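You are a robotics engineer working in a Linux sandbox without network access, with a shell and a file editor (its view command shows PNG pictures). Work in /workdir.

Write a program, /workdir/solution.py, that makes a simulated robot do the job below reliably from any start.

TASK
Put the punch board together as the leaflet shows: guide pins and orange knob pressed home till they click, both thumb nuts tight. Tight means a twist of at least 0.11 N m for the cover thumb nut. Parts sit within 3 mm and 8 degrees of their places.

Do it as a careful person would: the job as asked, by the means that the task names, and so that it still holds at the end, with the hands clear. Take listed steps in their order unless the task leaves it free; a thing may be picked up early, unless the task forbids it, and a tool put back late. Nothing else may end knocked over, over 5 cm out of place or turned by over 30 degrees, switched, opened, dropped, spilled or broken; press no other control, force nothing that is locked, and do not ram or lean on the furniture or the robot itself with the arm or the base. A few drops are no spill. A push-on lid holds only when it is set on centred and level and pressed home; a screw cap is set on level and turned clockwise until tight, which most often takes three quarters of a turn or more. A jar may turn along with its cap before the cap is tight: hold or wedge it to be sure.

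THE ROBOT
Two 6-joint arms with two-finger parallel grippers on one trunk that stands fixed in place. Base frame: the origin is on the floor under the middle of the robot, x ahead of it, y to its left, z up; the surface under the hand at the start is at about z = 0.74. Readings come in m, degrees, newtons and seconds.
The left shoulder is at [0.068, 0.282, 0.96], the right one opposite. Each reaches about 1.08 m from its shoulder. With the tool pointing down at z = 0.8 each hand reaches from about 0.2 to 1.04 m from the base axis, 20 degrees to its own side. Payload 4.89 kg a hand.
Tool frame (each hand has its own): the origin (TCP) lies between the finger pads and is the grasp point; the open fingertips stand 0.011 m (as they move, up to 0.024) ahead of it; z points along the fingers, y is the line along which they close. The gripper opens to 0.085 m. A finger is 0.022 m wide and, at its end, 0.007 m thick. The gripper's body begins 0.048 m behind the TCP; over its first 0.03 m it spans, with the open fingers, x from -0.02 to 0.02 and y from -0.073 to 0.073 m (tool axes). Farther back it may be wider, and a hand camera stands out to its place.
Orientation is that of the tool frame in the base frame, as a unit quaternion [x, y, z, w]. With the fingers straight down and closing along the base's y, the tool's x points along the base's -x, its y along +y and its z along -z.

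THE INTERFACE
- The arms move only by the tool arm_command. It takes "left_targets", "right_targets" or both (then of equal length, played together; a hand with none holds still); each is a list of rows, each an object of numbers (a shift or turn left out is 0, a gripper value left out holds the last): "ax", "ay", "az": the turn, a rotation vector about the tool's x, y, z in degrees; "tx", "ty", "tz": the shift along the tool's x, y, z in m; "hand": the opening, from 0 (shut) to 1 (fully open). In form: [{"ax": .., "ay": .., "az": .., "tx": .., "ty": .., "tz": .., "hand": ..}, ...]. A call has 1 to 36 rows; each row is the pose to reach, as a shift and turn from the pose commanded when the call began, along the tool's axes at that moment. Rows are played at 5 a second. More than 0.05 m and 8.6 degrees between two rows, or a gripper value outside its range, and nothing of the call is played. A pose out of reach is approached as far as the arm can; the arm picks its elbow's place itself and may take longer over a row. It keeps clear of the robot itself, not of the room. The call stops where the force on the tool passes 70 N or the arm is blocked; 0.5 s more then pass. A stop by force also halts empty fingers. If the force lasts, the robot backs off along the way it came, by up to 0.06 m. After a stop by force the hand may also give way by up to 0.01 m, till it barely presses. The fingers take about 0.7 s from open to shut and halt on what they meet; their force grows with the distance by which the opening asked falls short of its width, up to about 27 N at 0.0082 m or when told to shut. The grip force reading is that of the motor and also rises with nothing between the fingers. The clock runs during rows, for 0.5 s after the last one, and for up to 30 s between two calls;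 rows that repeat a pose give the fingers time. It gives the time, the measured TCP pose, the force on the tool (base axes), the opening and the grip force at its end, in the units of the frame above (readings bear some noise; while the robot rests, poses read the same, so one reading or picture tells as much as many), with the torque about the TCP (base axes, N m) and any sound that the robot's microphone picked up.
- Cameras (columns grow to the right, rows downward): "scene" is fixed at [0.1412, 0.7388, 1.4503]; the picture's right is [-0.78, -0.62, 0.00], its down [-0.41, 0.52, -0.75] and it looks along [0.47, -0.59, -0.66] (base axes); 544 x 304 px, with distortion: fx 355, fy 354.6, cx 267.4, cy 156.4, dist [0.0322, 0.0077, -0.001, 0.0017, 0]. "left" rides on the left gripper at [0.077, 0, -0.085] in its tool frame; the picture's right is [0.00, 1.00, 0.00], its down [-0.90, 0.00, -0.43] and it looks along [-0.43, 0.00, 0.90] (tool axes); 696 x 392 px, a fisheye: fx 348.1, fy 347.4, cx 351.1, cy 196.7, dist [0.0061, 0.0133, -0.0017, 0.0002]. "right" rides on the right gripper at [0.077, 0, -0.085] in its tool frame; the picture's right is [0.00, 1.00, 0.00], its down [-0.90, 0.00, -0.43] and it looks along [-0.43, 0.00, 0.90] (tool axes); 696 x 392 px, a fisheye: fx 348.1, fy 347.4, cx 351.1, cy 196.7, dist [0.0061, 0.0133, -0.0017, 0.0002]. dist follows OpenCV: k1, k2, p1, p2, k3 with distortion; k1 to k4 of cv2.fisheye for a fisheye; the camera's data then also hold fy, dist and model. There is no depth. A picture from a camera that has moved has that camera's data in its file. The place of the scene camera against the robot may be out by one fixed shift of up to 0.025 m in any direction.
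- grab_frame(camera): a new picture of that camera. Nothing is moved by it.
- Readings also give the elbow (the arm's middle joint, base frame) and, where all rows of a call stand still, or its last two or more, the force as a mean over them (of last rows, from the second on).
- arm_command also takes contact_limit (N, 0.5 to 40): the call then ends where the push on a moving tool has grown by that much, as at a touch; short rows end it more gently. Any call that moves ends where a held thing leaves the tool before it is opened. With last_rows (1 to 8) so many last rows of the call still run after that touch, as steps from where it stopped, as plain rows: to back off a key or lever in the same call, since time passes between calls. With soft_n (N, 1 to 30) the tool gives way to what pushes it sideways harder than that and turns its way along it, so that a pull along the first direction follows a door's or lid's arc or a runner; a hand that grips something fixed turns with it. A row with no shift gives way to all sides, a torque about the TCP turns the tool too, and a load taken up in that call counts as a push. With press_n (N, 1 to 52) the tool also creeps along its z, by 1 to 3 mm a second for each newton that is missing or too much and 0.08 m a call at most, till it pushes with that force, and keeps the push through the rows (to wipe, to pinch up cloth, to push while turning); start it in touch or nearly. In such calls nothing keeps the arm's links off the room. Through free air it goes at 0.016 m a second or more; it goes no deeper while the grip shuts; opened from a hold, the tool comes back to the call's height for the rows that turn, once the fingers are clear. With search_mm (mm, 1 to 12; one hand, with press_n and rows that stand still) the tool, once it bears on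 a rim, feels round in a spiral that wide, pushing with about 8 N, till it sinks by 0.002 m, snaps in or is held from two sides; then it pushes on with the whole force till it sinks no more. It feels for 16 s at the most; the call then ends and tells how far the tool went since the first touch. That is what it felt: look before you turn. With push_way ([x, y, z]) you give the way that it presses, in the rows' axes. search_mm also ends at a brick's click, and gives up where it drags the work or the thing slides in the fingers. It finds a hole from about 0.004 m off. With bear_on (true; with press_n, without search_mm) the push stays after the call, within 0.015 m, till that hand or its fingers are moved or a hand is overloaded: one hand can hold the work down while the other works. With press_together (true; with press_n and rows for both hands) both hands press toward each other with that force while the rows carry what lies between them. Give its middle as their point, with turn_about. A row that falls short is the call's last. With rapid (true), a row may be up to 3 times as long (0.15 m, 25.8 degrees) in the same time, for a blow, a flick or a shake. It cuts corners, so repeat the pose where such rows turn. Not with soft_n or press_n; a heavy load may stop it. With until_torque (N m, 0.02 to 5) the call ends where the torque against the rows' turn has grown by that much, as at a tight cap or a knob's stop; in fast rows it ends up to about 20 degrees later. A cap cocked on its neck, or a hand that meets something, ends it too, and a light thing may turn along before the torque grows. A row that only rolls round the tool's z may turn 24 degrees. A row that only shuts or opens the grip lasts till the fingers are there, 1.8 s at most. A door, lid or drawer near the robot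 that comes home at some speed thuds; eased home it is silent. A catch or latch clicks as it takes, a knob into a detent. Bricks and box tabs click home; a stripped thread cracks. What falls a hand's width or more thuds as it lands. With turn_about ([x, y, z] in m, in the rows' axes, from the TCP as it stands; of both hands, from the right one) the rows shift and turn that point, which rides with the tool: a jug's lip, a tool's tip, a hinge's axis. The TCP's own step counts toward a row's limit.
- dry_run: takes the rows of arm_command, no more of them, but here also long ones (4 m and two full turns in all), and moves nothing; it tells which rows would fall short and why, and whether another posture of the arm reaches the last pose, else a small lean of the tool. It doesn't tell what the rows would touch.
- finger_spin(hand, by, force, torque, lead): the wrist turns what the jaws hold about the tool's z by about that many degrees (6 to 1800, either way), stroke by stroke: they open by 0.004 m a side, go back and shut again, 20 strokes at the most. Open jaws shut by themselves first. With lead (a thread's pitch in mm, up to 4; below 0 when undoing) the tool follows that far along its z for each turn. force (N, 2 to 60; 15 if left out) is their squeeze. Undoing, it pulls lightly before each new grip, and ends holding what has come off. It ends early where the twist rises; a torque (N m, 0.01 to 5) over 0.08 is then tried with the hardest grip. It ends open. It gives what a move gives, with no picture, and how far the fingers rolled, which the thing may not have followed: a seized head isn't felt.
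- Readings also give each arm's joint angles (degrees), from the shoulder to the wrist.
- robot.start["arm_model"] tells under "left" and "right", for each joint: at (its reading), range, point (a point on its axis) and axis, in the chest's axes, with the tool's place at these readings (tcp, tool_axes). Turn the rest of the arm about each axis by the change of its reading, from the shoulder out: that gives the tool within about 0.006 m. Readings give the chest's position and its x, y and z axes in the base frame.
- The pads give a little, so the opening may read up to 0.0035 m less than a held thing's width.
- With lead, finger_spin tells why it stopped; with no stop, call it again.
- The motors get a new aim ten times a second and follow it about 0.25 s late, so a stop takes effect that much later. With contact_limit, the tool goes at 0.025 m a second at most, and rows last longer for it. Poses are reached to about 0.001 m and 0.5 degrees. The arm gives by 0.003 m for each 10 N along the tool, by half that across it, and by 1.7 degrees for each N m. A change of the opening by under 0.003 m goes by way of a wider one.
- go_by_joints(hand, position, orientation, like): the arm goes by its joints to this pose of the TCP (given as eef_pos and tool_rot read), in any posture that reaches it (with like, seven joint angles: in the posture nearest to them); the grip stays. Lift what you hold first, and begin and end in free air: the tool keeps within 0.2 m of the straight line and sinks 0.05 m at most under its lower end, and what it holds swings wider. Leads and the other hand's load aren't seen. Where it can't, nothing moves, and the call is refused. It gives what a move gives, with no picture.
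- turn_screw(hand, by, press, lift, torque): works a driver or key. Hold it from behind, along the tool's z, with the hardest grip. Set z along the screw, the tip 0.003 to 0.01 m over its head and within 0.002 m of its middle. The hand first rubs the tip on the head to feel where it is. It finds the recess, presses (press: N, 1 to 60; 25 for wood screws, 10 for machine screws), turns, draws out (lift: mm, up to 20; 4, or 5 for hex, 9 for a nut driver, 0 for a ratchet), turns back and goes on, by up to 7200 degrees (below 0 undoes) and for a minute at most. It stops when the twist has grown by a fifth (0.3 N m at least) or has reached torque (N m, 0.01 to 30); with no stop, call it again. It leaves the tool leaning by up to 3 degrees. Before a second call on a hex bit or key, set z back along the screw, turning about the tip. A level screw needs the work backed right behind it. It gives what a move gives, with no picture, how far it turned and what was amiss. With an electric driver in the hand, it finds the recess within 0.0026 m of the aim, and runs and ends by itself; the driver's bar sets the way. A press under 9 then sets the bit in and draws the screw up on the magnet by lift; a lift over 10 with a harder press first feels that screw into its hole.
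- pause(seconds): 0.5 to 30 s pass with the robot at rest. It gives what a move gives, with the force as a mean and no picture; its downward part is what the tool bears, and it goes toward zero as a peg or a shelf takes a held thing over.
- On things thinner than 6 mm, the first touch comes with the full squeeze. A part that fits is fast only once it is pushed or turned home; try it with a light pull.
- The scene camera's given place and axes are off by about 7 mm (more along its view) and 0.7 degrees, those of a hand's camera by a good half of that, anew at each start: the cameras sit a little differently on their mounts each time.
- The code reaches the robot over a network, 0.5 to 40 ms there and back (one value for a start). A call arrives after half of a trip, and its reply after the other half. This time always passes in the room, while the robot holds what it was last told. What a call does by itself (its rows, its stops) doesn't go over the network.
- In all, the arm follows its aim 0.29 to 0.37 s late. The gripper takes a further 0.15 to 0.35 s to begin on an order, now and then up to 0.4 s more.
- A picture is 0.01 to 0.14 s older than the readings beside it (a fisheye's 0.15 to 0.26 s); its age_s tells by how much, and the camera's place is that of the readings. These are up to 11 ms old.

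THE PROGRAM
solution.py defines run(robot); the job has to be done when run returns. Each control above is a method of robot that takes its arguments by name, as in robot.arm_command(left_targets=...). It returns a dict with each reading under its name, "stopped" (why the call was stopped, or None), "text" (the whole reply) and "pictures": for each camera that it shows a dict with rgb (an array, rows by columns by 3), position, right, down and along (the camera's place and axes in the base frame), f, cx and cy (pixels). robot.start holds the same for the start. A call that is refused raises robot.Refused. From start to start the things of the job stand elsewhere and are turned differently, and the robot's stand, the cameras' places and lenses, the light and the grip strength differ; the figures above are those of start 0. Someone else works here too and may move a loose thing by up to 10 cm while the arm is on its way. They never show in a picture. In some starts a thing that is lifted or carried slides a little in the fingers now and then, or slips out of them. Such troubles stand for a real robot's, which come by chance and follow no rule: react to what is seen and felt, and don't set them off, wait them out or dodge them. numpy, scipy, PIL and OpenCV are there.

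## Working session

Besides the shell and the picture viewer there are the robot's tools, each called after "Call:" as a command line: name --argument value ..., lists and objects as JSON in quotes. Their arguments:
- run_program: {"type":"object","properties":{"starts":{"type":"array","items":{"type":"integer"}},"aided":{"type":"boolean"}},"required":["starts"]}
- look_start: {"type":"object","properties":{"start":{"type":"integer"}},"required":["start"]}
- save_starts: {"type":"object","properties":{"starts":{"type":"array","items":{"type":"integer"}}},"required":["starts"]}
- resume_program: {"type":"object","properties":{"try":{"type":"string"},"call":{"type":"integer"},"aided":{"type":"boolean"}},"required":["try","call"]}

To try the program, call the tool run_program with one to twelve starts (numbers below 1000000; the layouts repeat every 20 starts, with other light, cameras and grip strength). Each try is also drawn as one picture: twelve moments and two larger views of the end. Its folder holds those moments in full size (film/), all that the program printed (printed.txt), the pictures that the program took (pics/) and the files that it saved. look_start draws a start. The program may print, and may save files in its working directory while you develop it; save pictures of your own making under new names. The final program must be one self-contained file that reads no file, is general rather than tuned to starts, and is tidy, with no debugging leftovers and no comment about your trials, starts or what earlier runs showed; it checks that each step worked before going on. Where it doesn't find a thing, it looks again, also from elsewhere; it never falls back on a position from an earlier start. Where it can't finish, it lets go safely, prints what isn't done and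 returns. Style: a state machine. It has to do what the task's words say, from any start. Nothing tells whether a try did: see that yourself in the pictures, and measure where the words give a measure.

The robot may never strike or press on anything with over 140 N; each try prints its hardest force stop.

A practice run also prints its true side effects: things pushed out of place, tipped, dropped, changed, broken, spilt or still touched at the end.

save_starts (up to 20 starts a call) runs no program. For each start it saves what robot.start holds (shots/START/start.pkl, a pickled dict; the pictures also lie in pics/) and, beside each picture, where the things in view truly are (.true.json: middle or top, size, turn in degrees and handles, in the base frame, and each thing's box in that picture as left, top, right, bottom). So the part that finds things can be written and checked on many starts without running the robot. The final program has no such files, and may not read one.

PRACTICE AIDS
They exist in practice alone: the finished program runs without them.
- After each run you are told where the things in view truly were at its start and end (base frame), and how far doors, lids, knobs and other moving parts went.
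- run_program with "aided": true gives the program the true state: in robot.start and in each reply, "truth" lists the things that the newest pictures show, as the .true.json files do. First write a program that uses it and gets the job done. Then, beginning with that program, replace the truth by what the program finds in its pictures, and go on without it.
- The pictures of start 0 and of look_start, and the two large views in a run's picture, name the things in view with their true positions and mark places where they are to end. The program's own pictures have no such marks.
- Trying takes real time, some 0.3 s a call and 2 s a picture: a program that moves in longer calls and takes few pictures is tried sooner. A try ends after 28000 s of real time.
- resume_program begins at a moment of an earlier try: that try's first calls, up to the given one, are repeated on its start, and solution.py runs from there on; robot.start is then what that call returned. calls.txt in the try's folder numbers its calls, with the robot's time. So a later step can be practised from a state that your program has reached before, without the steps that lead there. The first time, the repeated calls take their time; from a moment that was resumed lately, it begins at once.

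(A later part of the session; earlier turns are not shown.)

View /workdir/tmp/a.png

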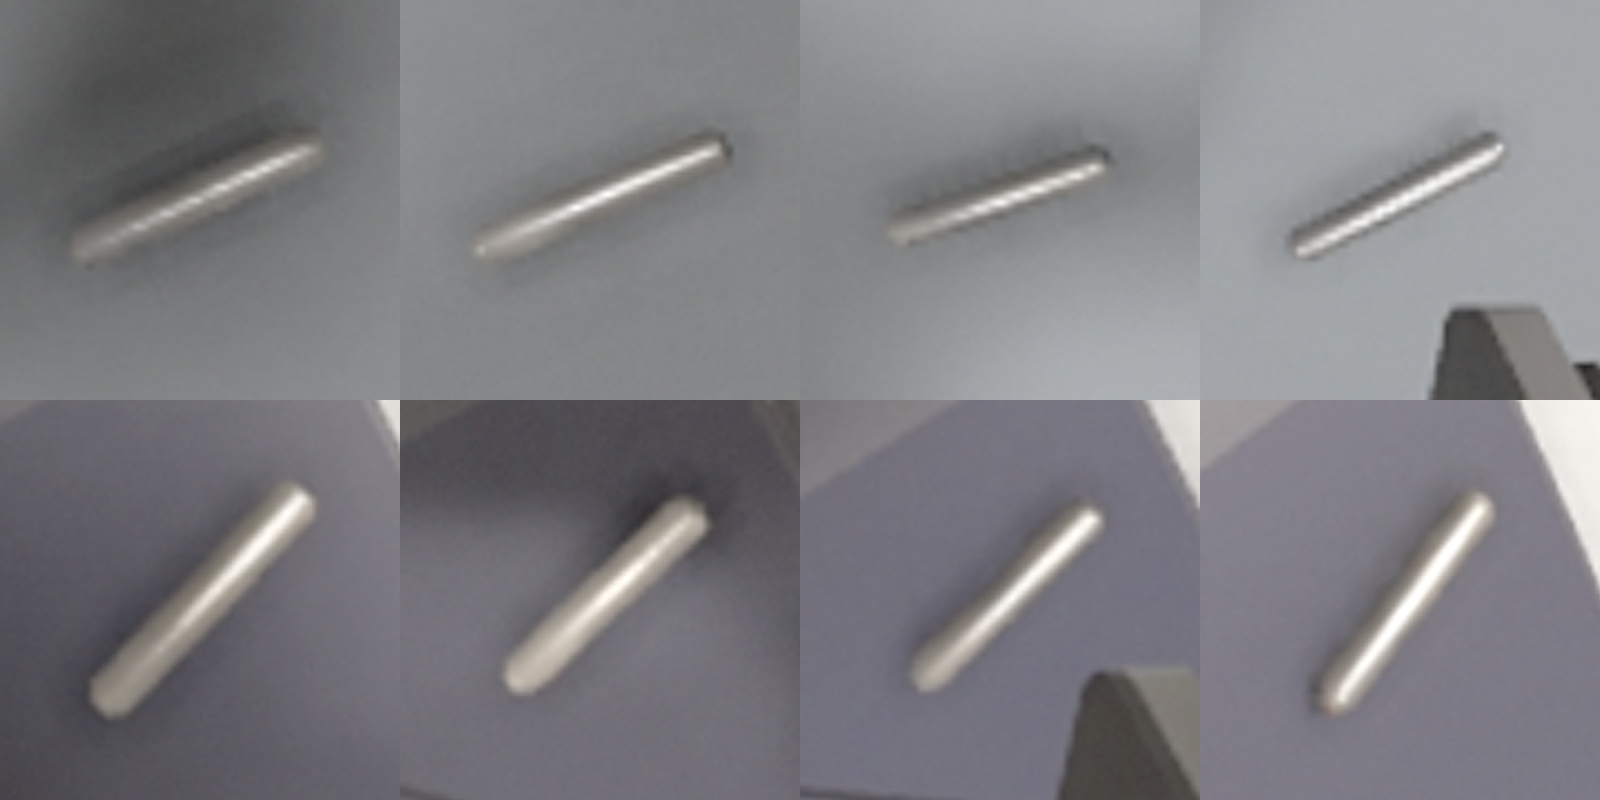

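```bash
cd /workdir && wc -l src/* && cat src/a_geometry.py src/b_shapes.py
```

```text
  269 src/a_geometry.py
  116 src/b_shapes.py
  124 src/c_fit.py
  101 src/c_relief.py
  138 src/d_arm.py
  178 src/e_parts.py
  124 src/f_cell.py
  201 src/g_find.py
  158 src/h_plan.py
  508 src/i_job.py
 1917 total
import re
from collections import Counter, namedtuple
from functools import cache, cached_property
from itertools import islice, product

import cv2
import numpy as np
from scipy import ndimage
from scipy.spatial import cKDTree
from scipy.spatial.transform import Rotation

# ---------------------------------------------------------------- geometry
# Lengths are in mm, angles in degrees, poses are 4 x 4 matrices.

UP = np.array([0.0, 0.0, 1.0])


def shift(x=0.0, y=0.0, z=0.0):
    pose = np.eye(4)
    pose[:3, 3] = x, y, z
    return pose


def turn(x=0.0, y=0.0, z=0.0):
    pose = np.eye(4)
    pose[:3, :3] = cv2.Rodrigues(np.radians([x, y, z]))[0]
    return pose


def inv(pose):
    out = np.eye(4)
    out[:3, :3] = pose[:3, :3].T
    out[:3, 3] = -pose[:3, :3].T @ pose[:3, 3]
    return out


def apply(pose, points):
    return np.asarray(points, float) @ pose[:3, :3].T + pose[:3, 3]


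def placed(pose, position):
    out = pose.copy()
    out[:3, 3] = position
    return out


def nudge(step):
    return shift(*step[:3]) @ turn(*step[3:6])


def turn_of(pose):
    return Rotation.from_matrix(pose[:3, :3]).as_rotvec(degrees=True)


def gap(a, b):
    """The distance and the angle between two poses."""
    return np.linalg.norm(a[:3, 3] - b[:3, 3]), np.linalg.norm(turn_of(inv(a) @ b))


def unit(vectors):
    return vectors / (np.linalg.norm(vectors, axis=-1, keepdims=True) + 1e-12)


def angle(a, b):
    return np.degrees(np.arccos(np.clip(unit(a) @ unit(b), -1, 1)))


def heading(vector):
    return np.degrees(np.arctan2(vector[1], vector[0]))


def about(point, motion):
    return shift(*point) @ motion @ shift(*-np.asarray(point))


def wrap(degrees):
    return (degrees + 180) % 360 - 180


def swing(a, b):
    """The shortest turn that brings direction a to direction b."""
    return turn(*unit(np.cross(a, b)) * angle(a, b))


class View:
    """A picture, with the pose and the lens of its camera."""

    def __init__(self, picture, camera):
        self.rgb, self.given = picture["rgb"], camera
        self.lens = np.array([picture["f"], picture.get("fy", picture["f"]), picture["cx"], picture["cy"]])
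        self.dist = np.array(picture["dist"], float)
        self.blind = np.zeros(self.rgb.shape[:2], np.uint8)
        self.correct(np.zeros(10))

    def correct(self, mount):
        """Takes over a calibration: shift, turn, focal length, centre and distortion."""
        self.pose = self.given @ nudge(mount)
        self.eye = self.pose[:3, 3]
        self.focal = self.lens[:2] * (1 + mount[6] / 100)
        self.centre = self.lens[2:] + mount[7:9]
        self.k = self.dist[:4] + [mount[9] / 100, 0, 0, 0]

    def stretch(self, theta):
        t, k = theta * theta, self.k
        return 1 + t * (k[0] + t * (k[1] + t * (k[2] + t * k[3])))

    def project(self, points):
        q = (points - self.eye) @ self.pose[:3, :3]
        r = np.hypot(q[..., 0], q[..., 1]) + 1e-9
        theta = np.arctan2(r, q[..., 2])
        return q[..., :2] * (theta * self.stretch(theta) / r)[..., None] * self.focal + self.centre

    def rays(self, pixels):
        m = (pixels - self.centre) / self.focal
        bent = theta = np.hypot(m[..., 0], m[..., 1]) + 1e-9
        for _ in range(8):
            theta = bent / self.stretch(theta)
        q = np.concatenate([m * (np.sin(theta) / bent)[..., None], np.cos(theta)[..., None]], -1)
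        return q @ self.pose[:3, :3].T

    def on_level(self, pixels, z):
        rays = self.rays(pixels)
        return self.eye + rays * ((z - self.eye[2]) / np.minimum(rays[..., 2], -1e-3))[..., None]

    def mask(self, shape, pose, border):
        """Marks the part of the picture that a shape covers as blind."""
        for corners in shape.corners:
            points = np.array([k * corners[:, None] + (1 - k) * corners for k in (0.25, 0.5)]).reshape(-1, 3)
            hull = cv2.convexHull(np.round(self.project(apply(pose, points))).astype(np.int32))
            cv2.fillConvexPoly(self.blind, hull, 1)
            cv2.polylines(self.blind, [hull], True, 1, border)

    def explain(self, points, strokes):
        """Marks the edges of a known thing, so that they count little as those of another."""
        ends = self.project(np.stack([points - strokes / 2, points + strokes / 2], 1))
        cv2.polylines(self.novelty, list(np.round(ends).astype(np.int32)), False, 0.35, 2)

    def shows(self, pixels, border=4):
        rows, columns = self.blind.shape
        u, v = pixels[..., 0], pixels[..., 1]
        inside = (u > border) & (u < columns - 1 - border) & (v > border) & (v < rows - 1 - border)
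        return inside & (self.blind[np.where(inside, v, 0).astype(int), np.where(inside, u, 0).astype(int)] == 0)

    @cached_property
    def novelty(self):
        return np.ones(self.blind.shape, np.float32)

    @cached_property
    def grey(self):
        """The colour of the table, which shows the camera's colour cast."""
        colours = self.rgb[::6, ::6][self.blind[::6, ::6] == 0].astype(float)
        warmth = (colours[:, 0] + 8) / (colours[:, 2] + 8)
        return np.percentile(colours[warmth < 1.15 * np.percentile(warmth, 40)], 75, axis=0)


def sample(image, pixels):
    columns, rows = np.moveaxis(pixels.astype(np.float32), -1, 0)
    return cv2.remap(image, columns, rows, cv2.INTER_CUBIC, borderMode=cv2.BORDER_REPLICATE).astype(np.float32)


STEP, LIGHT_LINE, DARK_LINE = 0, 1, -1


class Shape:
    """A thing's form: convex solids, and points along the edges that a picture shows of it."""

    def __init__(self, spacing=1.5):
        self.spacing = self.stroke = spacing
        self.points, self.tangents = np.zeros((0, 3)), np.zeros((0, 3))
        self.kinds, self.ids = np.zeros(0, int), np.zeros(0, int)
        self.planes, self.starts = np.zeros((0, 4)), []
        self.corners, self.rods = [], []

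    def add(self, points, tangents, kind):
        self.ids = np.append(self.ids, [len(self.points)] * len(points))
        self.kinds = np.append(self.kinds, [kind] * len(points))
        self.points = np.vstack([self.points, points])
        self.tangents = np.vstack([self.tangents, np.broadcast_to(tangents, points.shape)])
        return self

    def spread(self, length, least=2):
        count = max(least, int(length / self.spacing + 0.618))
        return (np.arange(count) + 0.5) / count

    def line(self, a, b, kind=STEP):
        a, b = np.array(a, float), np.array(b, float)
        return self.add(a + np.outer(self.spread(np.linalg.norm(b - a)), b - a), unit(b - a), kind)

    def outline(self, polygon, z):
        for a, b in zip(polygon, polygon[1:] + polygon[:1]):
            self.line((*a, z), (*b, z))
        return self

    def ring(self, x, y, z, radius, kind=STEP):
        a = 2 * np.pi * self.spread(2 * np.pi * radius, 16)
        c, s = np.cos(a), np.sin(a)
        return self.add(np.c_[x + radius * c, y + radius * s, z + 0 * a], np.c_[-s, c, 0 * a], kind)

    def solid(self, polygon, low, high):
        """An upright prism over a convex, anticlockwise polygon."""
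        p = np.array(polygon, float)
        normals = unit((np.roll(p, -1, 0) - p) @ [[0, -1], [1, 0]])
        sides = np.c_[normals, np.zeros(len(p)), (normals * p).sum(1)]
        self.starts.append(len(self.planes))
        self.planes = np.vstack([self.planes, sides, [0, 0, 1, high], [0, 0, -1, -low]])
        self.corners.append(np.array([(*xy, z) for xy in p for z in (low, high)]))
        return self

    def frame(self, polygon, low, high):
        for xy in polygon:
            self.line((*xy, low), (*xy, high))
        return self.outline(polygon, low).outline(polygon, high)

    def prism(self, polygon, low, high):
        return self.solid(polygon, low, high).frame(polygon, low, high)

    def rod(self, x, y, radius, low, high, rims=True):
        a = np.arange(12) * np.pi / 6
        self.rods.append((x, y, radius, low + (high - low) * self.spread(high - low)))
        if rims:
            self.ring(x, y, low, radius).ring(x, y, high, radius)
        return self.solid(np.c_[x + radius * np.cos(a), y + radius * np.sin(a)], low, high)

    def hides(self, points, eye, margin=-0.05):
        """Which of the points lie behind the solids, seen from the eye."""
        room = self.planes[:, 3] + margin - points @ self.planes[:, :3].T
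        rate = (eye - points) @ self.planes[:, :3].T + 1e-9
        enter = np.maximum.reduceat(np.where(rate < 0, room / rate, 0), self.starts, 1)
        leave = np.minimum.reduceat(np.where(rate > 0, room / rate, 1), self.starts, 1)
        return (enter < leave).any(1)

    def distances(self, points):
        """About how far each point is from each solid; below 0 inside."""
        return np.maximum.reduceat(points @ self.planes[:, :3].T - self.planes[:, 3], self.starts, 1)

    @cached_property
    def skin(self):
        sides = [(x + radius * np.cos(a), y + radius * np.sin(a), z)
                 for x, y, radius, heights in self.rods for z in heights[::2] for a in np.arange(6) * np.pi / 3]
        return np.vstack([self.points, *self.corners, *sides])

    @cached_property
    def middle(self):
        return (self.skin.min(0) + self.skin.max(0)) / 2

    @cached_property
    def radius(self):
        return np.linalg.norm(self.skin - self.middle, axis=1).max()

    def edges(self, eye):
        """The edge points in sight of the eye, with their tangents, kinds and edge numbers."""
        parts = [(self.points, self.tangents, self.kinds, self.ids)]
        for x, y, radius, heights in self.rods:
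            towards = np.arctan2(eye[1] - y, eye[0] - x)
            half = np.arccos(min(1.0, radius / (np.hypot(eye[0] - x, eye[1] - y) + 1e-9)))
            for a in (towards - half, towards + half) if half > 0.8 else ():
                foot = np.array([x + radius * np.cos(a), y + radius * np.sin(a), 0])
                n = len(heights)
                parts.append((foot + np.outer(heights, UP), np.tile(UP, (n, 1)),
                              np.full(n, STEP), np.full(n, -len(parts))))
        parts = [np.concatenate(column) for column in zip(*parts)]
        seen = ~self.hides(parts[0], eye)
        return [column[seen] for column in parts]


def box(x0, x1, y0, y1):
    return [(x0, y0), (x1, y0), (x1, y1), (x0, y1)]


# ---------------------------------------------------------------- the things of the job

TABLE = 740.0
DOWN = turn(y=180)
CAMERA = shift(77, 0, -85) @ turn(y=-25.5) @ turn(z=90)


def base_shape():
    plate, pocket = box(-129.8, 129.8, -93.9, 93.9), box(-25, 25, 18.9, 68.9)
    s = Shape(3).solid(plate, 0, 4.6).frame(plate, 0, 10).outline(pocket, 10).outline(pocket, 4.6)
    for side in (box(-129.8, -25, -93.9, 93.9), box(25, 129.8, -93.9, 93.9),
                 box(-26, 26, -93.9, 18.9), box(-26, 26, 68.9, 93.9)):
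        s.solid(side, 0, 10)
    for x in (-50, 50):
        s.rod(x, 55, 3, 10, 62, False).ring(x, 55, 10, 3).ring(x, 55, 64, 1.4)
    for x in (-117, 117):
        s.rod(x, 55, 3, 10, 16, False).ring(x, 55, 10, 3)
    for x in -25.4 * np.arange(1, 5):
        s.line((x, -64, 10), (x, 13, 10), LIGHT_LINE).ring(x, -71.1, 10, 3.9, LIGHT_LINE)
    s.line((8, 12, 10), (94, -74, 10), DARK_LINE).line((-129, 16, 10), (129, 16, 10))
    return s.prism(box(102.2, 121.8, 73.2, 92.8), 10, 32).ring(112, 83, 32, 7.2)


def die_shape():
    plate, block = box(-23.9, 23.9, -23.9, 23.9), box(-23.9, 23.9, -2, 23.9)
    s = Shape().solid(plate, 0, 4.9).solid(block, 0, 14.8)
    s.outline(plate, 0.5).outline(box(-23.9, 23.9, -23.9, -2), 4.9).outline(block, 14.8)
    for side in (-1, 1):
        for y, low, high in ((-23.9, 0.5, 4.9), (-2, 4.9, 14.8), (23.9, 0.5, 14.8)):
            s.line((23.9 * side, y, low), (23.9 * side, y, high))
        s.ring(13 * side, 10.9, 14.8, 3.5).line((0, -17.3, 4.9), (14.2 * side, -2, 4.9))
    return s


def punch_shape():
    s = Shape().prism(box(-22, 22, -10.6, 11), 19.1, 29).prism(box(-15, 15, -27.8, -10.6), 19.1, 29)
    s.prism([(0, -26.8), (12.9, -13.4), (-12.9, -13.4)], 0, 19.1).rod(0, -14.9, 5, 29, 35)
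    return s.ring(0, -14.9, 35.5, 3.6).ring(-13, 0, 29, 3.7).ring(13, 0, 29, 3.7)


def cover_shape():
    s = Shape(2).frame(box(-62, 62, -25.9, 25.9), 30, 33.3).ring(0, -4.9, 33.3, 16.7)
    for side in (box(-62, -14, -25.9, 25.9), box(14, 62, -25.9, 25.9), box(-15, 15, -25.9, -19), box(-15, 15, 9, 25.9)):
        s.solid(side, 30, 33.3)
    s.prism(box(-38, 38, 23, 25.9), 0.9, 30).prism(box(-38, 38, -25.9, -23), 0.9, 30)
    for x in (-50, 50):
        s.prism(box(x - 11.7, x + 11.7, -1.7, 21.7), 0, 30).ring(x, 10, 33.3, 4.55)
    return s


def fence_shape():
    return Shape(2).prism(box(-51.3, 51.3, -12.8, 12.8), 0, 9.7).ring(-28.5, 0, 9.7, 4.05).ring(38.5, 0, 9.7, 3.85)


def pin_shape():
    return Shape().rod(0, 0, 3, 2, 35.5, False).ring(0, 0, 0, 1.5).ring(0, 0, 37.5, 1.5)


def spring_shape():
    return Shape(1).rod(0, 0, 5.8, 0.3, 13.5).ring(0, 0, 0.3, 4.5).ring(0, 0, 13.5, 4.5)


def nut_shape():
    s = Shape().rod(0, 0, 9, 0, 3).rod(0, 0, 11, 3, 13).ring(0, 0, 14, 10)
    return s.ring(0, 0, 0, 3.3).ring(0, 0, 14, 3.3)


def knob_shape():
    return Shape().rod(0, 0, 15, 0, 21.4).rod(0, 0, 13.1, 21.4, 25, False).ring(0, 0, 25, 13.1).ring(0, 0, 0, 5.4)


def stylus_shape():
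    s = Shape(2).rod(0, 0, 6, 0, 72, False).rod(0, 0, 1.1, 92, 103, False)
    return s.ring(0, 0, 0, 6).ring(0, 0, 91, 3).ring(0, 0, 105, 2.2)


def leaflet_shape():
    s = Shape(6).solid(box(-210, 210, -4, 300), -4, 0).solid(box(-210, 210, 75, 225), -130, 0)
    s.outline(box(-210, 210, 0, 300), 0)
    for y in (8, 95, 182, 269):
        s.line((-201.5, y, 0), (201.5, y, 0), DARK_LINE)
    for x, low in ((-201.5, 8), (-100.7, 8), (0, 95), (100.7, 95), (201.5, 8)):
        s.line((x, low, 0), (x, 269, 0), DARK_LINE)
    return s


def board_shape(stands=(), blocks=()):
    s = Shape(4).prism(box(-130, 130, -120, 120), 0, 6)
    s.spacing = 1.5
    for x, y, half, top, bore in stands:
        s.prism(box(x - half, x + half, y - half, y + half), 6, top).ring(x, y, top, bore)
    for outline, top in blocks:
        s.prism(outline, 6, top)
    return s


def fingertips(width):
    """How far the fingertips stand ahead of the TCP."""
    return np.sqrt(57.15 ** 2 - (width / 2 - 5.7) ** 2) - 32.8


@cache
def hand_shape(width, whole=True):
    """The fingers at an opening and, if whole, the gripper's body, the camera and the wrist too."""
    s, y, tip = Shape(5), width / 2, fingertips(width)
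    for half, inner, outer, low, high in ((11, y, y + 7.5, tip - 38, tip), (7.5, y + 7, y + 14, tip - 42, tip - 7),
                                          (19.5, y, y + 32, tip - 58, tip - 42),
                                          (19.5, 0.6 * y, min(73, y + 48), -60, tip - 55)):
        s.prism(box(-half, half, inner, outer), low, high).prism(box(-half, half, -outer, -inner), low, high)
    if whole:
        s.spacing = 15
        s.prism(box(-20, 20, -73, 73), -78, -48).prism(box(-38, 38, -60, 60), -145, -78)
        s.prism(box(30, 100, -24, 24), -125, -72).rod(0, 0, 48, -300, -145)
    return s
```

```bash
cd /workdir && cat src/c_fit.py src/c_relief.py
```

```text
# ---------------------------------------------------------------- fitting shapes to pictures

class Trace:
    """The edges of a shape as a view should show them, and where the view does show them."""

    def __init__(self, view, shape, pose, others=()):
        points, tangents, kinds, ids = shape.edges(apply(inv(pose), view.eye))
        world = apply(pose, points)
        pixels = view.project(world)
        along = view.project(world + 0.1 * tangents @ pose[:3, :3].T) - pixels
        length = np.linalg.norm(along, axis=1) * np.linalg.norm(world - view.eye, axis=1) / view.focal[0] / 0.1
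        keep = view.shows(pixels) & (length > 0.15)
        for other in others:
            back = inv(other.pose)
            keep &= ~other.shape.hides(apply(back, world), apply(back, view.eye), -0.6)
        self.view, self.share = view, length[keep].sum() / (length.sum() + 1e-9)
        self.points, self.tangents, self.kinds, self.ids = points[keep], tangents[keep], kinds[keep], ids[keep]
        self.pixels, self.length = pixels[keep], np.minimum(length[keep], 1)
        self.along = unit(along[keep])
        self.normals = self.along @ [[0, 1], [-1, 0]]

    def crowded(self):
        """Where two edges run so close that the picture can't tell them apart."""
        i, j = cKDTree(self.pixels).query_pairs(5.0, output_type="ndarray").T
        apart = np.abs(((self.pixels[i] - self.pixels[j]) * self.normals[i]).sum(1))
        parallel = np.abs((self.normals[i] * self.normals[j]).sum(1)) > 0.9
        pair = (self.ids[i] != self.ids[j]) & parallel & (apart < 2.5)
        return np.isin(np.arange(len(self.pixels)), np.r_[i[pair], j[pair]])

    def response(self, profile):
        step = np.linalg.norm(profile[..., 5:-1] + profile[..., 4:-2] - profile[..., 2:-4] - profile[..., 1:-5], axis=0)
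        grey = profile.mean(0)
        ridge = (2 * grey[:, 3:-3] - grey[:, :-6] - grey[:, 6:]) * self.kinds[:, None]
        return np.where(self.kinds[:, None] == STEP, step / 3, ridge)

    def search(self, reach):
        """Looks across each edge, up to reach pixels either way, for the best step or line."""
        offsets = np.arange(-np.ceil(reach) - 2, np.ceil(reach) + 2.1, 0.5)
        across = self.pixels[:, None] + offsets[:, None] * self.normals[:, None]
        profile = sum(sample(self.view.rgb, across + s * self.along[:, None]) for s in (-1.2, 0, 1.2)) / 3
        profile = np.array(cv2.split(profile))
        response, light = self.response(profile), self.response(255 * (profile / 255) ** 2.2)
        before, here, after = light[:, :-2], light[:, 1:-1], light[:, 2:]
        offsets = offsets[4:-4]
        contrast = np.maximum(response[:, 1:-1], 0) / (2.0 + 0.025 * profile[..., 4:-4].mean(0))
        quality = (here >= before) * (here > after) * contrast ** 2 / (1 + contrast ** 2)
        best = np.argmax(quality * (1 + 0.1 * np.log1p(contrast)) * np.exp(-0.7 * (offsets / reach) ** 2), 1)
        at = np.arange(len(best)), best
        bend = np.minimum(before[at] - 2 * here[at] + after[at], -1e-6)
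        self.offset = offsets[best] + 0.5 * np.clip(0.5 * (before[at] - after[at]) / bend, -0.5, 0.5)
        self.found = self.pixels + self.offset[:, None] * self.normals
        self.quality = quality[at] * sample(self.view.novelty, self.found[None])[0]
        self.worth = self.length * np.where(self.crowded(), 0.25, 1)
        return self

    def misses(self, pose):
        return ((self.view.project(apply(pose, self.points)) - self.found) * self.normals).sum(1)


def traces_of(shape, pose, views, reach, others=()):
    traces = [Trace(view, shape, pose, others) for view in views]
    return [trace.search(reach) for trace in traces if len(trace.points) > 5]


def agreement(traces):
    """The share of the edges, 0 to 1, that the pictures show just where they should be."""
    hits = sum((t.worth * t.quality * np.exp(-0.5 * (t.offset / 0.8) ** 2)).sum() for t in traces)
    return hits / (sum(t.worth.sum() for t in traces) + 3)


def solve(misses, values, spreads, traces, scale):
    """Robust least squares; each value is drawn towards 0 according to its spread."""
    weights = np.concatenate([trace.worth * trace.quality for trace in traces])
    for _ in range(3):
        now = misses(values)
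        slopes = np.array([misses(values + 1e-3 * e) - now for e in np.eye(len(values))]) / 1e-3
        weighted = slopes * weights / (1 + (now / scale) ** 2) ** 2
        pull = 1 / np.square(spreads)
        values = values - np.linalg.solve(weighted @ slopes.T + np.diag(pull), weighted @ now + pull * values)
    return values


def fit(shape, pose, views, spreads=(5, 5, 5, 5, 5, 5), reaches=(6, 4, 2.5, 1.5), others=(), pivot=None):
    """Moves a shape about a pivot till its edges lie on those in the views. Gives its pose and the agreement."""
    pivot = shift(*apply(pose, shape.middle)) if pivot is None else pivot
    values, inner = np.zeros(6), inv(pivot) @ pose

    def misses(trial):
        moved = pivot @ nudge(trial) @ inner
        return np.concatenate([trace.misses(moved) for trace in traces])

    for reach in reaches:
        traces = traces_of(shape, pose, views, reach, others)
        if not traces:
            return pose, 0.0
        values = solve(misses, values, spreads, traces, 0.6 * reach)
        pose = pivot @ nudge(values) @ inner
    return pose, agreement(traces_of(shape, pose, views, 2, others))


def best_fit(shape, guesses, views, *how, **more):
    return max((fit(shape, pose, views, *how, **more) for pose in guesses), key=lambda f: f[1], default=(None, 0.0))


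def calibrate(shape, pose, views, mount):
    """Fits a camera's mount and lens along with the pose of a level shape. Gives both and the agreement."""
    values = np.r_[np.zeros(6), mount]
    spreads = np.array([9, 9, 0.05, 0.01, 0.01, 5, 3, 3, 7, 0.6, 0.6, 0.6, 0.3, 1, 1, 0.2])

    def adopt(trial):
        for view in views:
            view.correct(trial[6:])
        return pose @ nudge(trial)

    def misses(trial):
        moved = adopt(trial)
        return np.concatenate([trace.misses(moved) for trace in traces])

    for reach in (12, 12, 8, 6, 4, 2.5, 1.5, 1.5):
        traces = traces_of(shape, adopt(values), views, reach)
        values = solve(misses, values, spreads, traces, 0.6 * reach)
    return adopt(values), values[6:], agreement(traces)


# ---------------------------------------------------------------- searching the table

class Terrain:
    """The height of the table and of the things on it, which are made wider by a margin, or narrower."""

    def __init__(self, things, margin=0):
        heights = np.full((1400, 1800), TABLE, np.float32)
        solids = [apply(thing.pose, corners) for thing in things for corners in thing.shape.corners]
        for corners in sorted(solids, key=lambda corners: corners[:, 2].max()):
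            outline = cv2.convexHull(np.stack(self.cells(corners)[::-1], -1))
            cv2.fillConvexPoly(heights, outline, corners[:, 2].max())
        disc = cv2.getStructuringElement(cv2.MORPH_ELLIPSE, (2 * abs(margin) + 1,) * 2)
        self.heights = cv2.dilate(heights, disc) if margin > 0 else cv2.erode(heights, disc)

    @staticmethod
    def cells(points):
        return np.int32(np.clip(points[..., 0] + 0.5, 0, 1399)), np.int32(np.clip(points[..., 1] + 900.5, 0, 1799))

    def under(self, points):
        return self.heights[self.cells(points)]

    def clearance(self, points):
        return (points[:, 2] - self.under(points)).min()


def edge_field(image):
    """The edges of an image, each as a vector at twice the edge's angle; soft shadows are left out."""
    colours = np.array(cv2.split(cv2.GaussianBlur(image, (0, 0), 0.7)))
    down, across = np.gradient(colours, axis=(1, 2))
    field = np.array([(across * across - down * down).sum(0), -2 * (across * down).sum(0)])
    size = cv2.magnitude(*field) + 1e-9
    contrast = np.sqrt(size) / (0.5 + 0.008 * colours.mean(0))
    contrast = np.maximum(contrast - cv2.GaussianBlur(contrast, (0, 0), 2.5), 0) ** 2
    return field * (contrast / (1 + contrast) / size)


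class Relief:
    """The edges that some views show, laid on levels above a patch of the table."""

    def __init__(self, views, low, high, cell, things=()):
        self.cell, self.levels, self.layers = cell, {}, []
        self.grid = np.moveaxis(np.mgrid[low[0]:high[0]:cell, low[1]:high[1]:cell], 0, -1).astype(np.float32)
        heights = np.minimum(Terrain(things, -3).under(self.grid), TABLE + 60)
        plates = np.minimum(heights, TABLE + 10)
        self.ground = heights - plates + cv2.GaussianBlur(plates, (0, 0), 10 / cell)
        for view in views:
            height = view.eye[2] - TABLE
            first = np.maximum(view.eye[:2] - 1.3 * height, np.subtract(low, 40)).round()
            last = np.minimum(view.eye[:2] + 1.3 * height, np.add(high, 40))
            if min(last - first) > 20:
                self.layers.append((np.float32(view.eye), np.float32(first + cell / 2 - 0.5), self.layer(view, first, last)))

    def layer(self, view, first, last):
        """The edges that a view shows, as if they lay on the table, weighted by how well it shows them."""
        x, y = np.mgrid[first[0] + 1.5:last[0]:4, first[1] + 1.5:last[1]:4]
        floor = np.stack([x, y, 0 * x + TABLE], -1)
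        weight = 1e8 * (view.eye[2] - TABLE) ** 4 / np.square(floor - view.eye).sum(2) ** 3
        pixels, weight = (cv2.resize(np.float32(coarse), None, fx=4, fy=4) for coarse in (view.project(floor), weight))
        weight *= view.shows(pixels)
        edges = edge_field(sample(view.rgb, pixels)) * (weight * sample(view.novelty, pixels) ** 2)
        layer = cv2.GaussianBlur(cv2.merge([*edges, weight]), (0, 0), 0.45 * self.cell)
        return np.int16(cv2.resize(layer, None, fx=1 / self.cell, fy=1 / self.cell).round())

    def level(self, z):
        if z not in self.levels:
            total = np.zeros(self.ground.shape + (3,), np.float32)
            for eye, first, layer in self.layers:
                scale = (eye[2] - TABLE) / (eye[2] - self.ground - z)
                row, column = ((eye[i] - first[i] + (self.grid[..., i] - eye[i]) * scale) / self.cell for i in (0, 1))
                total += cv2.remap(layer, column, row, cv2.INTER_LINEAR)
            self.levels[z] = [np.pad(total[..., i] / (total[..., 2] + 30), 64) for i in (0, 1)]
        return self.levels[z]

    def scores(self, points, tangents):
        rows, columns = self.ground.shape
        total = np.zeros((rows, columns), np.float32)
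        for (x, y, z), (a, b, _) in zip(points, tangents):
            i, j = 64 + round(x / self.cell), 64 + round(y / self.cell)
            for field, factor in zip(self.level(5 * round(z / 5)), (a * a - b * b, 2 * a * b)):
                cv2.scaleAdd(field[i:i + rows, j:j + columns], factor, total, total)
        return total / np.square(tangents[:, :2]).sum()

    def search(self, shape, rest, count, span=360):
        """The likeliest poses of a shape that lies as rest says, placed anywhere and turned within span."""
        points, tangents = shape.edges(apply(inv(rest), [0, 0, 600]))[:2]
        points, tangents = apply(rest, points), tangents @ rest[:3, :3].T
        flat = np.flatnonzero((np.abs(tangents[:, 2]) < 0.9) & (points[:, 2] < 90))
        if not len(flat):
            return []
        flat = flat[np.linspace(0, len(flat) - 1, min(len(flat), 90)).astype(int)]
        steps = 1 + int(np.radians(span) * np.linalg.norm(points[flat, :2], axis=1).mean() / self.cell / 2)
        best, yaws = np.zeros(self.ground.shape, np.float32), np.zeros(self.ground.shape, np.float32)
        for yaw in (np.arange(steps) / steps - 0.5) * span:
            scores = self.scores(apply(turn(z=yaw), points[flat]), apply(turn(z=yaw), tangents[flat]))
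            yaws[scores > best] = yaw
            best = np.maximum(best, scores)
        peaks = np.argwhere((best == ndimage.maximum_filter(best, 9)) & (best > 0.05))
        peaks = sorted(map(tuple, peaks), key=lambda peak: -best[peak])[:count]
        return [shift(*self.grid[p], self.ground[p]) @ turn(z=yaws[p]) @ rest for p in peaks]
```

```bash
cd /workdir && cat src/d_arm.py src/e_parts.py
```

```text
# ---------------------------------------------------------------- an arm

FULL_STRETCH = 812.0
POSE_SCATTER = np.diag(np.square([0.45, 0.45, 0.45, 0.12, 0.12, 0.12]))


class Dropped(Exception):
    """What the hand held has slipped out of it."""


class Arm:
    """One arm with its gripper and its camera."""

    def __init__(self, robot, side):
        self.robot, self.side = robot, side
        self.sign = 1 if side == "left" else -1
        self.shoulder = 1000 * (np.array(robot.start["arm_model"][side]["point"][0]) + robot.start["chest position"])
        self.home = shift(430, 480 * self.sign, 980) @ DOWN
        self.mount = np.zeros(10)
        self.holding = self.clicked = False
        self.note(robot.start)
        self.opening = self.width

    def note(self, reply):
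        self.tool = shift(*np.array(reply[self.side + "_eef_pos"]) * 1000)
        self.tool[:3, :3] = Rotation.from_quat(reply[self.side + "_tool_rot"]).as_matrix()
        self.aim, self.doubt = self.tool, 4 * POSE_SCATTER
        self.width = 1000 * reply[self.side + "_width"]
        self.force = np.array(reply.get(self.side + "_mean force", reply[self.side + "_force"]))
        self.clicked |= bool(re.search("heard:.*(snap|click)", reply.get("text", "")))
        devnote(self, reply)  #DEV
        return reply

    def posture(self, tool):
        """How far the arm must stretch for a pose, its pan, its wrist's roll and its wrist's joints."""
        wrist = apply(tool, [0, 0, -242])
        out = wrist - self.shoulder
        pan = heading(out) + self.sign * np.degrees(np.arcsin(134 / max(134, np.hypot(*out[:2]))))
        across = turn(z=pan)[:3, 1]
        ahead = unit(np.cross(tool[:3, 2], across))
        inner = wrist - 100 * ahead
        outer = inner + self.sign * 134 * across
        roll = np.degrees(np.arctan2(-ahead @ tool[:3, 1], -ahead @ tool[:3, 0]))
        return np.linalg.norm(outer - self.shoulder), pan, roll, np.array([inner, outer])

    def reaches(self, tool, spare=0.0):
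        stretch, _, roll, joints = self.posture(tool)
        ahead = np.hypot(*(joints[1] - self.shoulder)[:2])
        return stretch < FULL_STRETCH - spare and ahead > 190 and abs(roll) < 168 and joints[0, 2] > TABLE + 85

    def drawn_in(self, tool):
        """The pose, shifted towards the shoulder as far as it is out of reach."""
        beyond = max(0.0, self.posture(tool)[0] - FULL_STRETCH + 3)
        return shift(*1.1 * beyond * unit((self.shoulder - tool[:3, 3])[:2])) @ tool

    def lean_and_yaw(self, tool):
        """A pose's turn as a lean and a yaw, counted so that the wrist never has to pass its stop."""
        lean = swing(-UP, tool[:3, 2])
        _, pan, roll, _ = self.posture(tool)
        yaw = heading(-(inv(lean) @ tool)[:3, 0])
        return np.r_[turn_of(lean)[:2], pan + roll + wrap(yaw - pan - roll)]

    def path(self, goals, step):
        """Poses about step mm apart on straight lines through the goals; long steps ease in and out."""
        poses = [self.aim]
        for goal in goals:
            a, b = (np.r_[pose[:3, 3], self.lean_and_yaw(pose)] for pose in (poses[-1], goal))
            count = int(max(np.linalg.norm((b - a)[:3]) / step, np.linalg.norm((b - a)[3:]) / 7)) + 1
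            strides = np.r_[0.4, np.ones(count - 1), 0.5, 0.2] if step > 16 else np.ones(count)
            between = a + np.outer(np.cumsum(strides) / strides.sum(), b - a)
            poses += [shift(*v[:3]) @ turn(v[3], v[4]) @ turn(z=v[5]) @ DOWN for v in between]
        return poses[1:]

    def follow(self, start, end, doubt):
        """Rows count from the commanded pose, which the readings show only roughly: this keeps track of it."""
        back = inv(end) @ start
        carry = np.kron(np.eye(2), back[:3, :3])
        carry[:3, 3:] = np.radians(np.cross(back[:3, 3], back[:3, :3].T).T)
        doubt = carry @ doubt @ carry.T + 0.02 * POSE_SCATTER
        miss = inv(end) @ self.tool
        miss = np.r_[miss[:3, 3], turn_of(miss)]
        weight = np.linalg.inv(doubt + POSE_SCATTER)
        if miss @ weight @ miss < 60:
            self.aim, self.doubt = end @ nudge(doubt @ weight @ miss), doubt - doubt @ weight @ doubt
        else: log('   aim lost', miss)  #DEV

    def play(self, poses, width=None, **options):
        self.opening = self.opening if width is None else float(np.clip(width, 0, 85))
        for chunk in np.array_split(poses, (len(poses) + 35) // 36):
            aim, doubt, before, rows = self.aim, self.doubt, self.width, []
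            for step in inv(aim) @ chunk:
                row = dict(zip(("tx", "ty", "tz", "ax", "ay", "az"), np.r_[step[:3, 3] / 1000, turn_of(step)].tolist()))
                rows.append(row if width is None else dict(row, hand=self.opening / 85))
            reply = self.note(self.robot.arm_command(**{self.side + "_targets": rows}, **options))
            slipped = self.width < before - 2 and "left the tool" in reply["text"]
            if self.holding and (slipped or self.width < self.opening + 2.5):
                raise Dropped
            if reply["stopped"]:
                break
            if "press_n" not in options:
                self.follow(aim, chunk[-1], doubt)
        return reply

    def move(self, *goals, step=42, rest=1, width=None, **options):
        """Goes through the goals in straight lines, step mm a row, and rests for some rows."""
        poses = self.path(goals, step) or [self.aim]
        return self.play(poses + poses[-1:] * rest, width, **options)

    def grip(self, width):
        return self.move(rest=2, width=width)

    def feel(self, goal, step, force=4):
        """Goes slowly towards the goal. Tells whether a touch stopped it."""
        return bool(self.move(goal, step=step, contact_limit=force)["stopped"])

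    def press(self, force, **options):
        """Presses straight down and eases off again."""
        self.move(rest=10, press_n=force, push_way=(-self.tool[2, :3]).tolist(), **options)
        log('   pressed', force, self.tool[:3, 3], self.force, self.clicked)  #DEV
        for _ in range(4):
            if self.force[2] > 2:
                self.move(shift(z=0.35 * self.force[2] + 0.6) @ self.aim, step=4, rest=2)

    def view(self):
        view = View(self.robot.grab_frame(camera=self.side)["pictures"][self.side], self.tool @ CAMERA)
        view.side, view.tool = self.side, self.tool
        view.correct(self.mount)
        view.mask(hand_shape(round(self.width), False), self.tool, 5 if self.mount.any() else 35)
        devview(self, view)  #DEV
        return view


def viewpoint(target, distance, yaw, pitch=0.0, roll=0.0):
    """The tool pose that shows the target a little above the middle of the picture, clear of the fingers."""
    tool = turn(z=yaw) @ turn(y=-pitch) @ turn(x=roll) @ DOWN
    return placed(tool, target - apply(tool @ CAMERA @ turn(x=8), [0, 0, distance]))


# ---------------------------------------------------------------- the parts

PIN_STANDS = [(-45, -70, 8.8, 18, 3.8), (-95, -70, 8.8, 18, 3.8)]
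STYLUS_STAND = (95, 85, 11.8, 28, 7.2)
PUNCH_REST = (box(-94.7, -56.3, -65.7, -42), 24.7)

GREY = ((-0.12, -0.25, -3), (0.15, 0.2, 2))
CREAM = ((-0.12, -0.05, -0.7), (0.18, 0.35, 2))
BRASS = ((-0.1, 0.18, -3), (0.33, 1.2, 2))
ORANGE = ((0.15, 0.45, -3), (0.7, 1.6, 2))
BROWN = ((0.12, 0.05, -3), (0.9, 0.7, 0))

UPRIGHT, ON_FRONT, ON_BACK, UPSIDE_DOWN = np.eye(4), turn(x=90), turn(x=-90), turn(x=180)

Grip = namedtuple("Grip", "frame height width")     # the fingers close along the frame's x; its z is the height's
ALONG_Y, BY_THE_ENDS = turn(z=90), turn(y=90)


class Thing:
    """Something on the table. Its pose is None as long as it hasn't been found."""

    def __init__(self, name, shape):
        self.name, self.shape, self.pose = name, shape, None
        self.done = False

    @property
    def middle(self):
        return apply(self.pose, self.shape.middle)


class Part(Thing):
    """A part of the punch board. Its seat is its place on the base, or on the part that is its host."""

    rests = (UPRIGHT,)      # how it lies as a rule
    fallen = ()             # how else it can lie
    doubles = ()            # turns after which it looks much the same
    tints = GREY            # the least and the most that its tint can be
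    grips = ()              # where it can be held
    floor = 1.5             # the fingertips must stay above this height of the part
    slack = 0.0             # it may be let go so far above its seat
    stroke = 0.0            # it meets what guides it so far above its seat
    proud = 0.0             # it stands so far above its seat till it is pressed or turned home
    wobbly = False          # what guides it gives way
    knob_at = None          # where it meets the knob
    round = reversible = snaps = False

    def __init__(self, name, seat, host=None):
        super().__init__(name, self.shape)
        self.seat, self.host = seat, host
        self.arm = self.in_hand = None
        self.fast = self.clicked = False
        self.not_at, self.aside = [], (0, 0)

    @property
    def leaning(self):
        """All the ways in which it can lie when it leans on something."""
        return [turn(x=tilt) @ turn(z=spin) for tilt in range(20, 180, 24)
                for spin in np.arange(0, 1 if self.round else 350, 28 / np.sin(np.radians(tilt)))]

    def resting(self, rest):
        """The part's pose when it lies that way on level ground, with its middle over the origin."""
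        return shift(*-apply(rest, self.shape.middle)[:2], -apply(rest, self.shape.skin)[:, 2].min()) @ rest

    def doubts(self, pose):
        """How often the part has been looked for there in vain."""
        return sum(np.linalg.norm(apply(pose, self.shape.middle) - place) < 8 for place in self.not_at)

    def turned(self, pose, by):
        return pose @ about(self.shape.middle, by)

    def faced(self, pose, views):
        """Of the poses that have the same outline as this one, the one that the views show."""
        return pose

    def equals(self, pose):
        """All the poses that come to the same as this one."""
        if not self.round:
            return [pose]
        poses = [pose, self.turned(pose, UPSIDE_DOWN)] if self.reversible else [pose]
        poses = [p for p in poses if p[2, 2] > -0.4] or poses
        return [p @ turn(z=heading(p[2, :2]) + yaw) for p in poses for yaw in range(0, 360, 15)]


class Die(Part):
    shape, floor, stroke = die_shape(), 6.8, 5.4
    fallen = (UPSIDE_DOWN, ON_BACK, turn(y=90), turn(y=-90))
    grips = (Grip(shift(0, 11, 9.9) @ ALONG_Y, 9.8, 26), Grip(shift(0, 9, 7.4), 14.8, 48))


class Pin(Part):
    shape, floor, slack, stroke = pin_shape(), 17, 3, 9.7
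    proud, snaps = 6.3, True
    round = reversible = True
    rests = (UPRIGHT, ON_FRONT)
    grips = (Grip(shift(z=23.75) @ ALONG_Y, 23.5, 6), Grip(shift(z=18.75) @ BY_THE_ENDS, 6, 37.5))


class Spring(Part):
    shape, slack, stroke = spring_shape(), 12, 28
    round = reversible = wobbly = True
    rests = (UPRIGHT, ON_FRONT)
    grips = (Grip(shift(z=7) @ ALONG_Y, 13, 11.6), Grip(shift(z=7) @ BY_THE_ENDS, 11, 13.8))


class Punch(Part):
    shape, floor, stroke, wobbly = punch_shape(), 14, 14, True
    rests, knob_at = (turn(x=-36.3), UPRIGHT), (0, -14.9, 35.5)
    fallen = (turn(x=-163), ON_FRONT, ON_BACK, turn(y=65), turn(y=-65))
    grips = (Grip(shift(0, -1, 24.05), 9.9, 44), Grip(shift(0, -8.4, 24.05) @ ALONG_Y, 9.9, 38.8))


class Fence(Part):
    shape, stroke = fence_shape(), 54
    fallen = (ON_FRONT, ON_BACK, turn(y=90), turn(y=-90), UPSIDE_DOWN)
    doubles = (turn(z=180), shift(x=10) @ turn(z=180))
    grips = (Grip(shift(5, 0, 4.85) @ ALONG_Y, 9.7, 25.6),)
    numerals = ()

    def faced(self, pose, views):
        return max((pose, self.turned(pose, UPSIDE_DOWN)), key=lambda way: sum(self.ink(way, view) for view in views))

    def ink(self, pose, view):
        """Above 0 if the view shows the scale's numerals, below 0 if it should show them and doesn't."""
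        pixels = view.project(apply(pose, np.add(self.numerals, [[(x, 0, 0)] for x in (0, -4.7, 4.7)])))
        if angle(view.eye - pose[:3, 3], pose[:3, 2]) > 70 or not view.shows(pixels).all():
            return 0.0
        light = np.log(sample(view.rgb, pixels).mean(-1) + 8)
        return np.clip(np.median(light[1:].mean(0) - light[0]), 0, 0.2) - 0.05


class InchFence(Fence):
    tints, numerals = CREAM, [(x, 6.4, 9.7) for x in (-2.3, 22.7)]


class CentimetreFence(Fence):
    tints, numerals = ORANGE, [(x, -6.5, 9.7) for x in (-8.2, 1.6, 11.4, 21.2)]


class Cover(Part):
    shape, floor, stroke, knob_at = cover_shape(), 12, 44, (0, -4.9, 33.3)
    fallen, doubles = (UPSIDE_DOWN, ON_FRONT, ON_BACK), (turn(z=180),)
    grips = (Grip(shift(z=23.5) @ ALONG_Y, 19, 51.8),)


class Nut(Part):
    shape, tints, floor, stroke, proud, round = nut_shape(), BRASS, 2.5, 10.3, 6.3, True
    rests, doubles = (UPRIGHT, ON_FRONT), (UPSIDE_DOWN,)
    grips = (Grip(shift(z=8) @ ALONG_Y, 10, 22),)


class Knob(Part):
    shape, tints, floor, stroke, proud = knob_shape(), ORANGE, 13, 10, 3
    round = snaps = wobbly = True
    rests, doubles = (UPRIGHT, ON_FRONT), (UPSIDE_DOWN,)
    grips = (Grip(shift(z=10.7) @ ALONG_Y, 21.4, 30),)


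class Stylus(Part):
    shape, tints, floor, slack, stroke, round = stylus_shape(), BROWN, 48, 20, 22, True
    rests = (ON_FRONT, UPRIGHT)
    grips = (Grip(shift(z=51) @ ALONG_Y, 42, 12),)


def leaflet_parts():
    """The parts in the leaflet's order."""
    die = Die("die block", shift(0, 44, 4.6))
    return [die,
            Pin("left guide pin", shift(-13, 11, 5.2), die), Pin("right guide pin", shift(13, 11, 5.2), die),
            Spring("left spring", shift(-13, 11, 14.9), die), Spring("right spring", shift(13, 11, 14.9), die),
            Punch("notch punch", shift(0, 11, 9.8), die),
            InchFence("inch fence", shift(-78.5, 55, 10) @ turn(z=180)),
            CentimetreFence("centimetre fence", shift(78.5, 55, 10)),
            Cover("head cover", shift(0, 45, 20)),
            Nut("left thumb nut", shift(-50, 55, 53.7)), Nut("right thumb nut", shift(50, 55, 53.7)),
            Knob("orange knob", shift(0, 40.1, 43.6)),
            Stylus("stylus", shift(112, 83, 10))]
```

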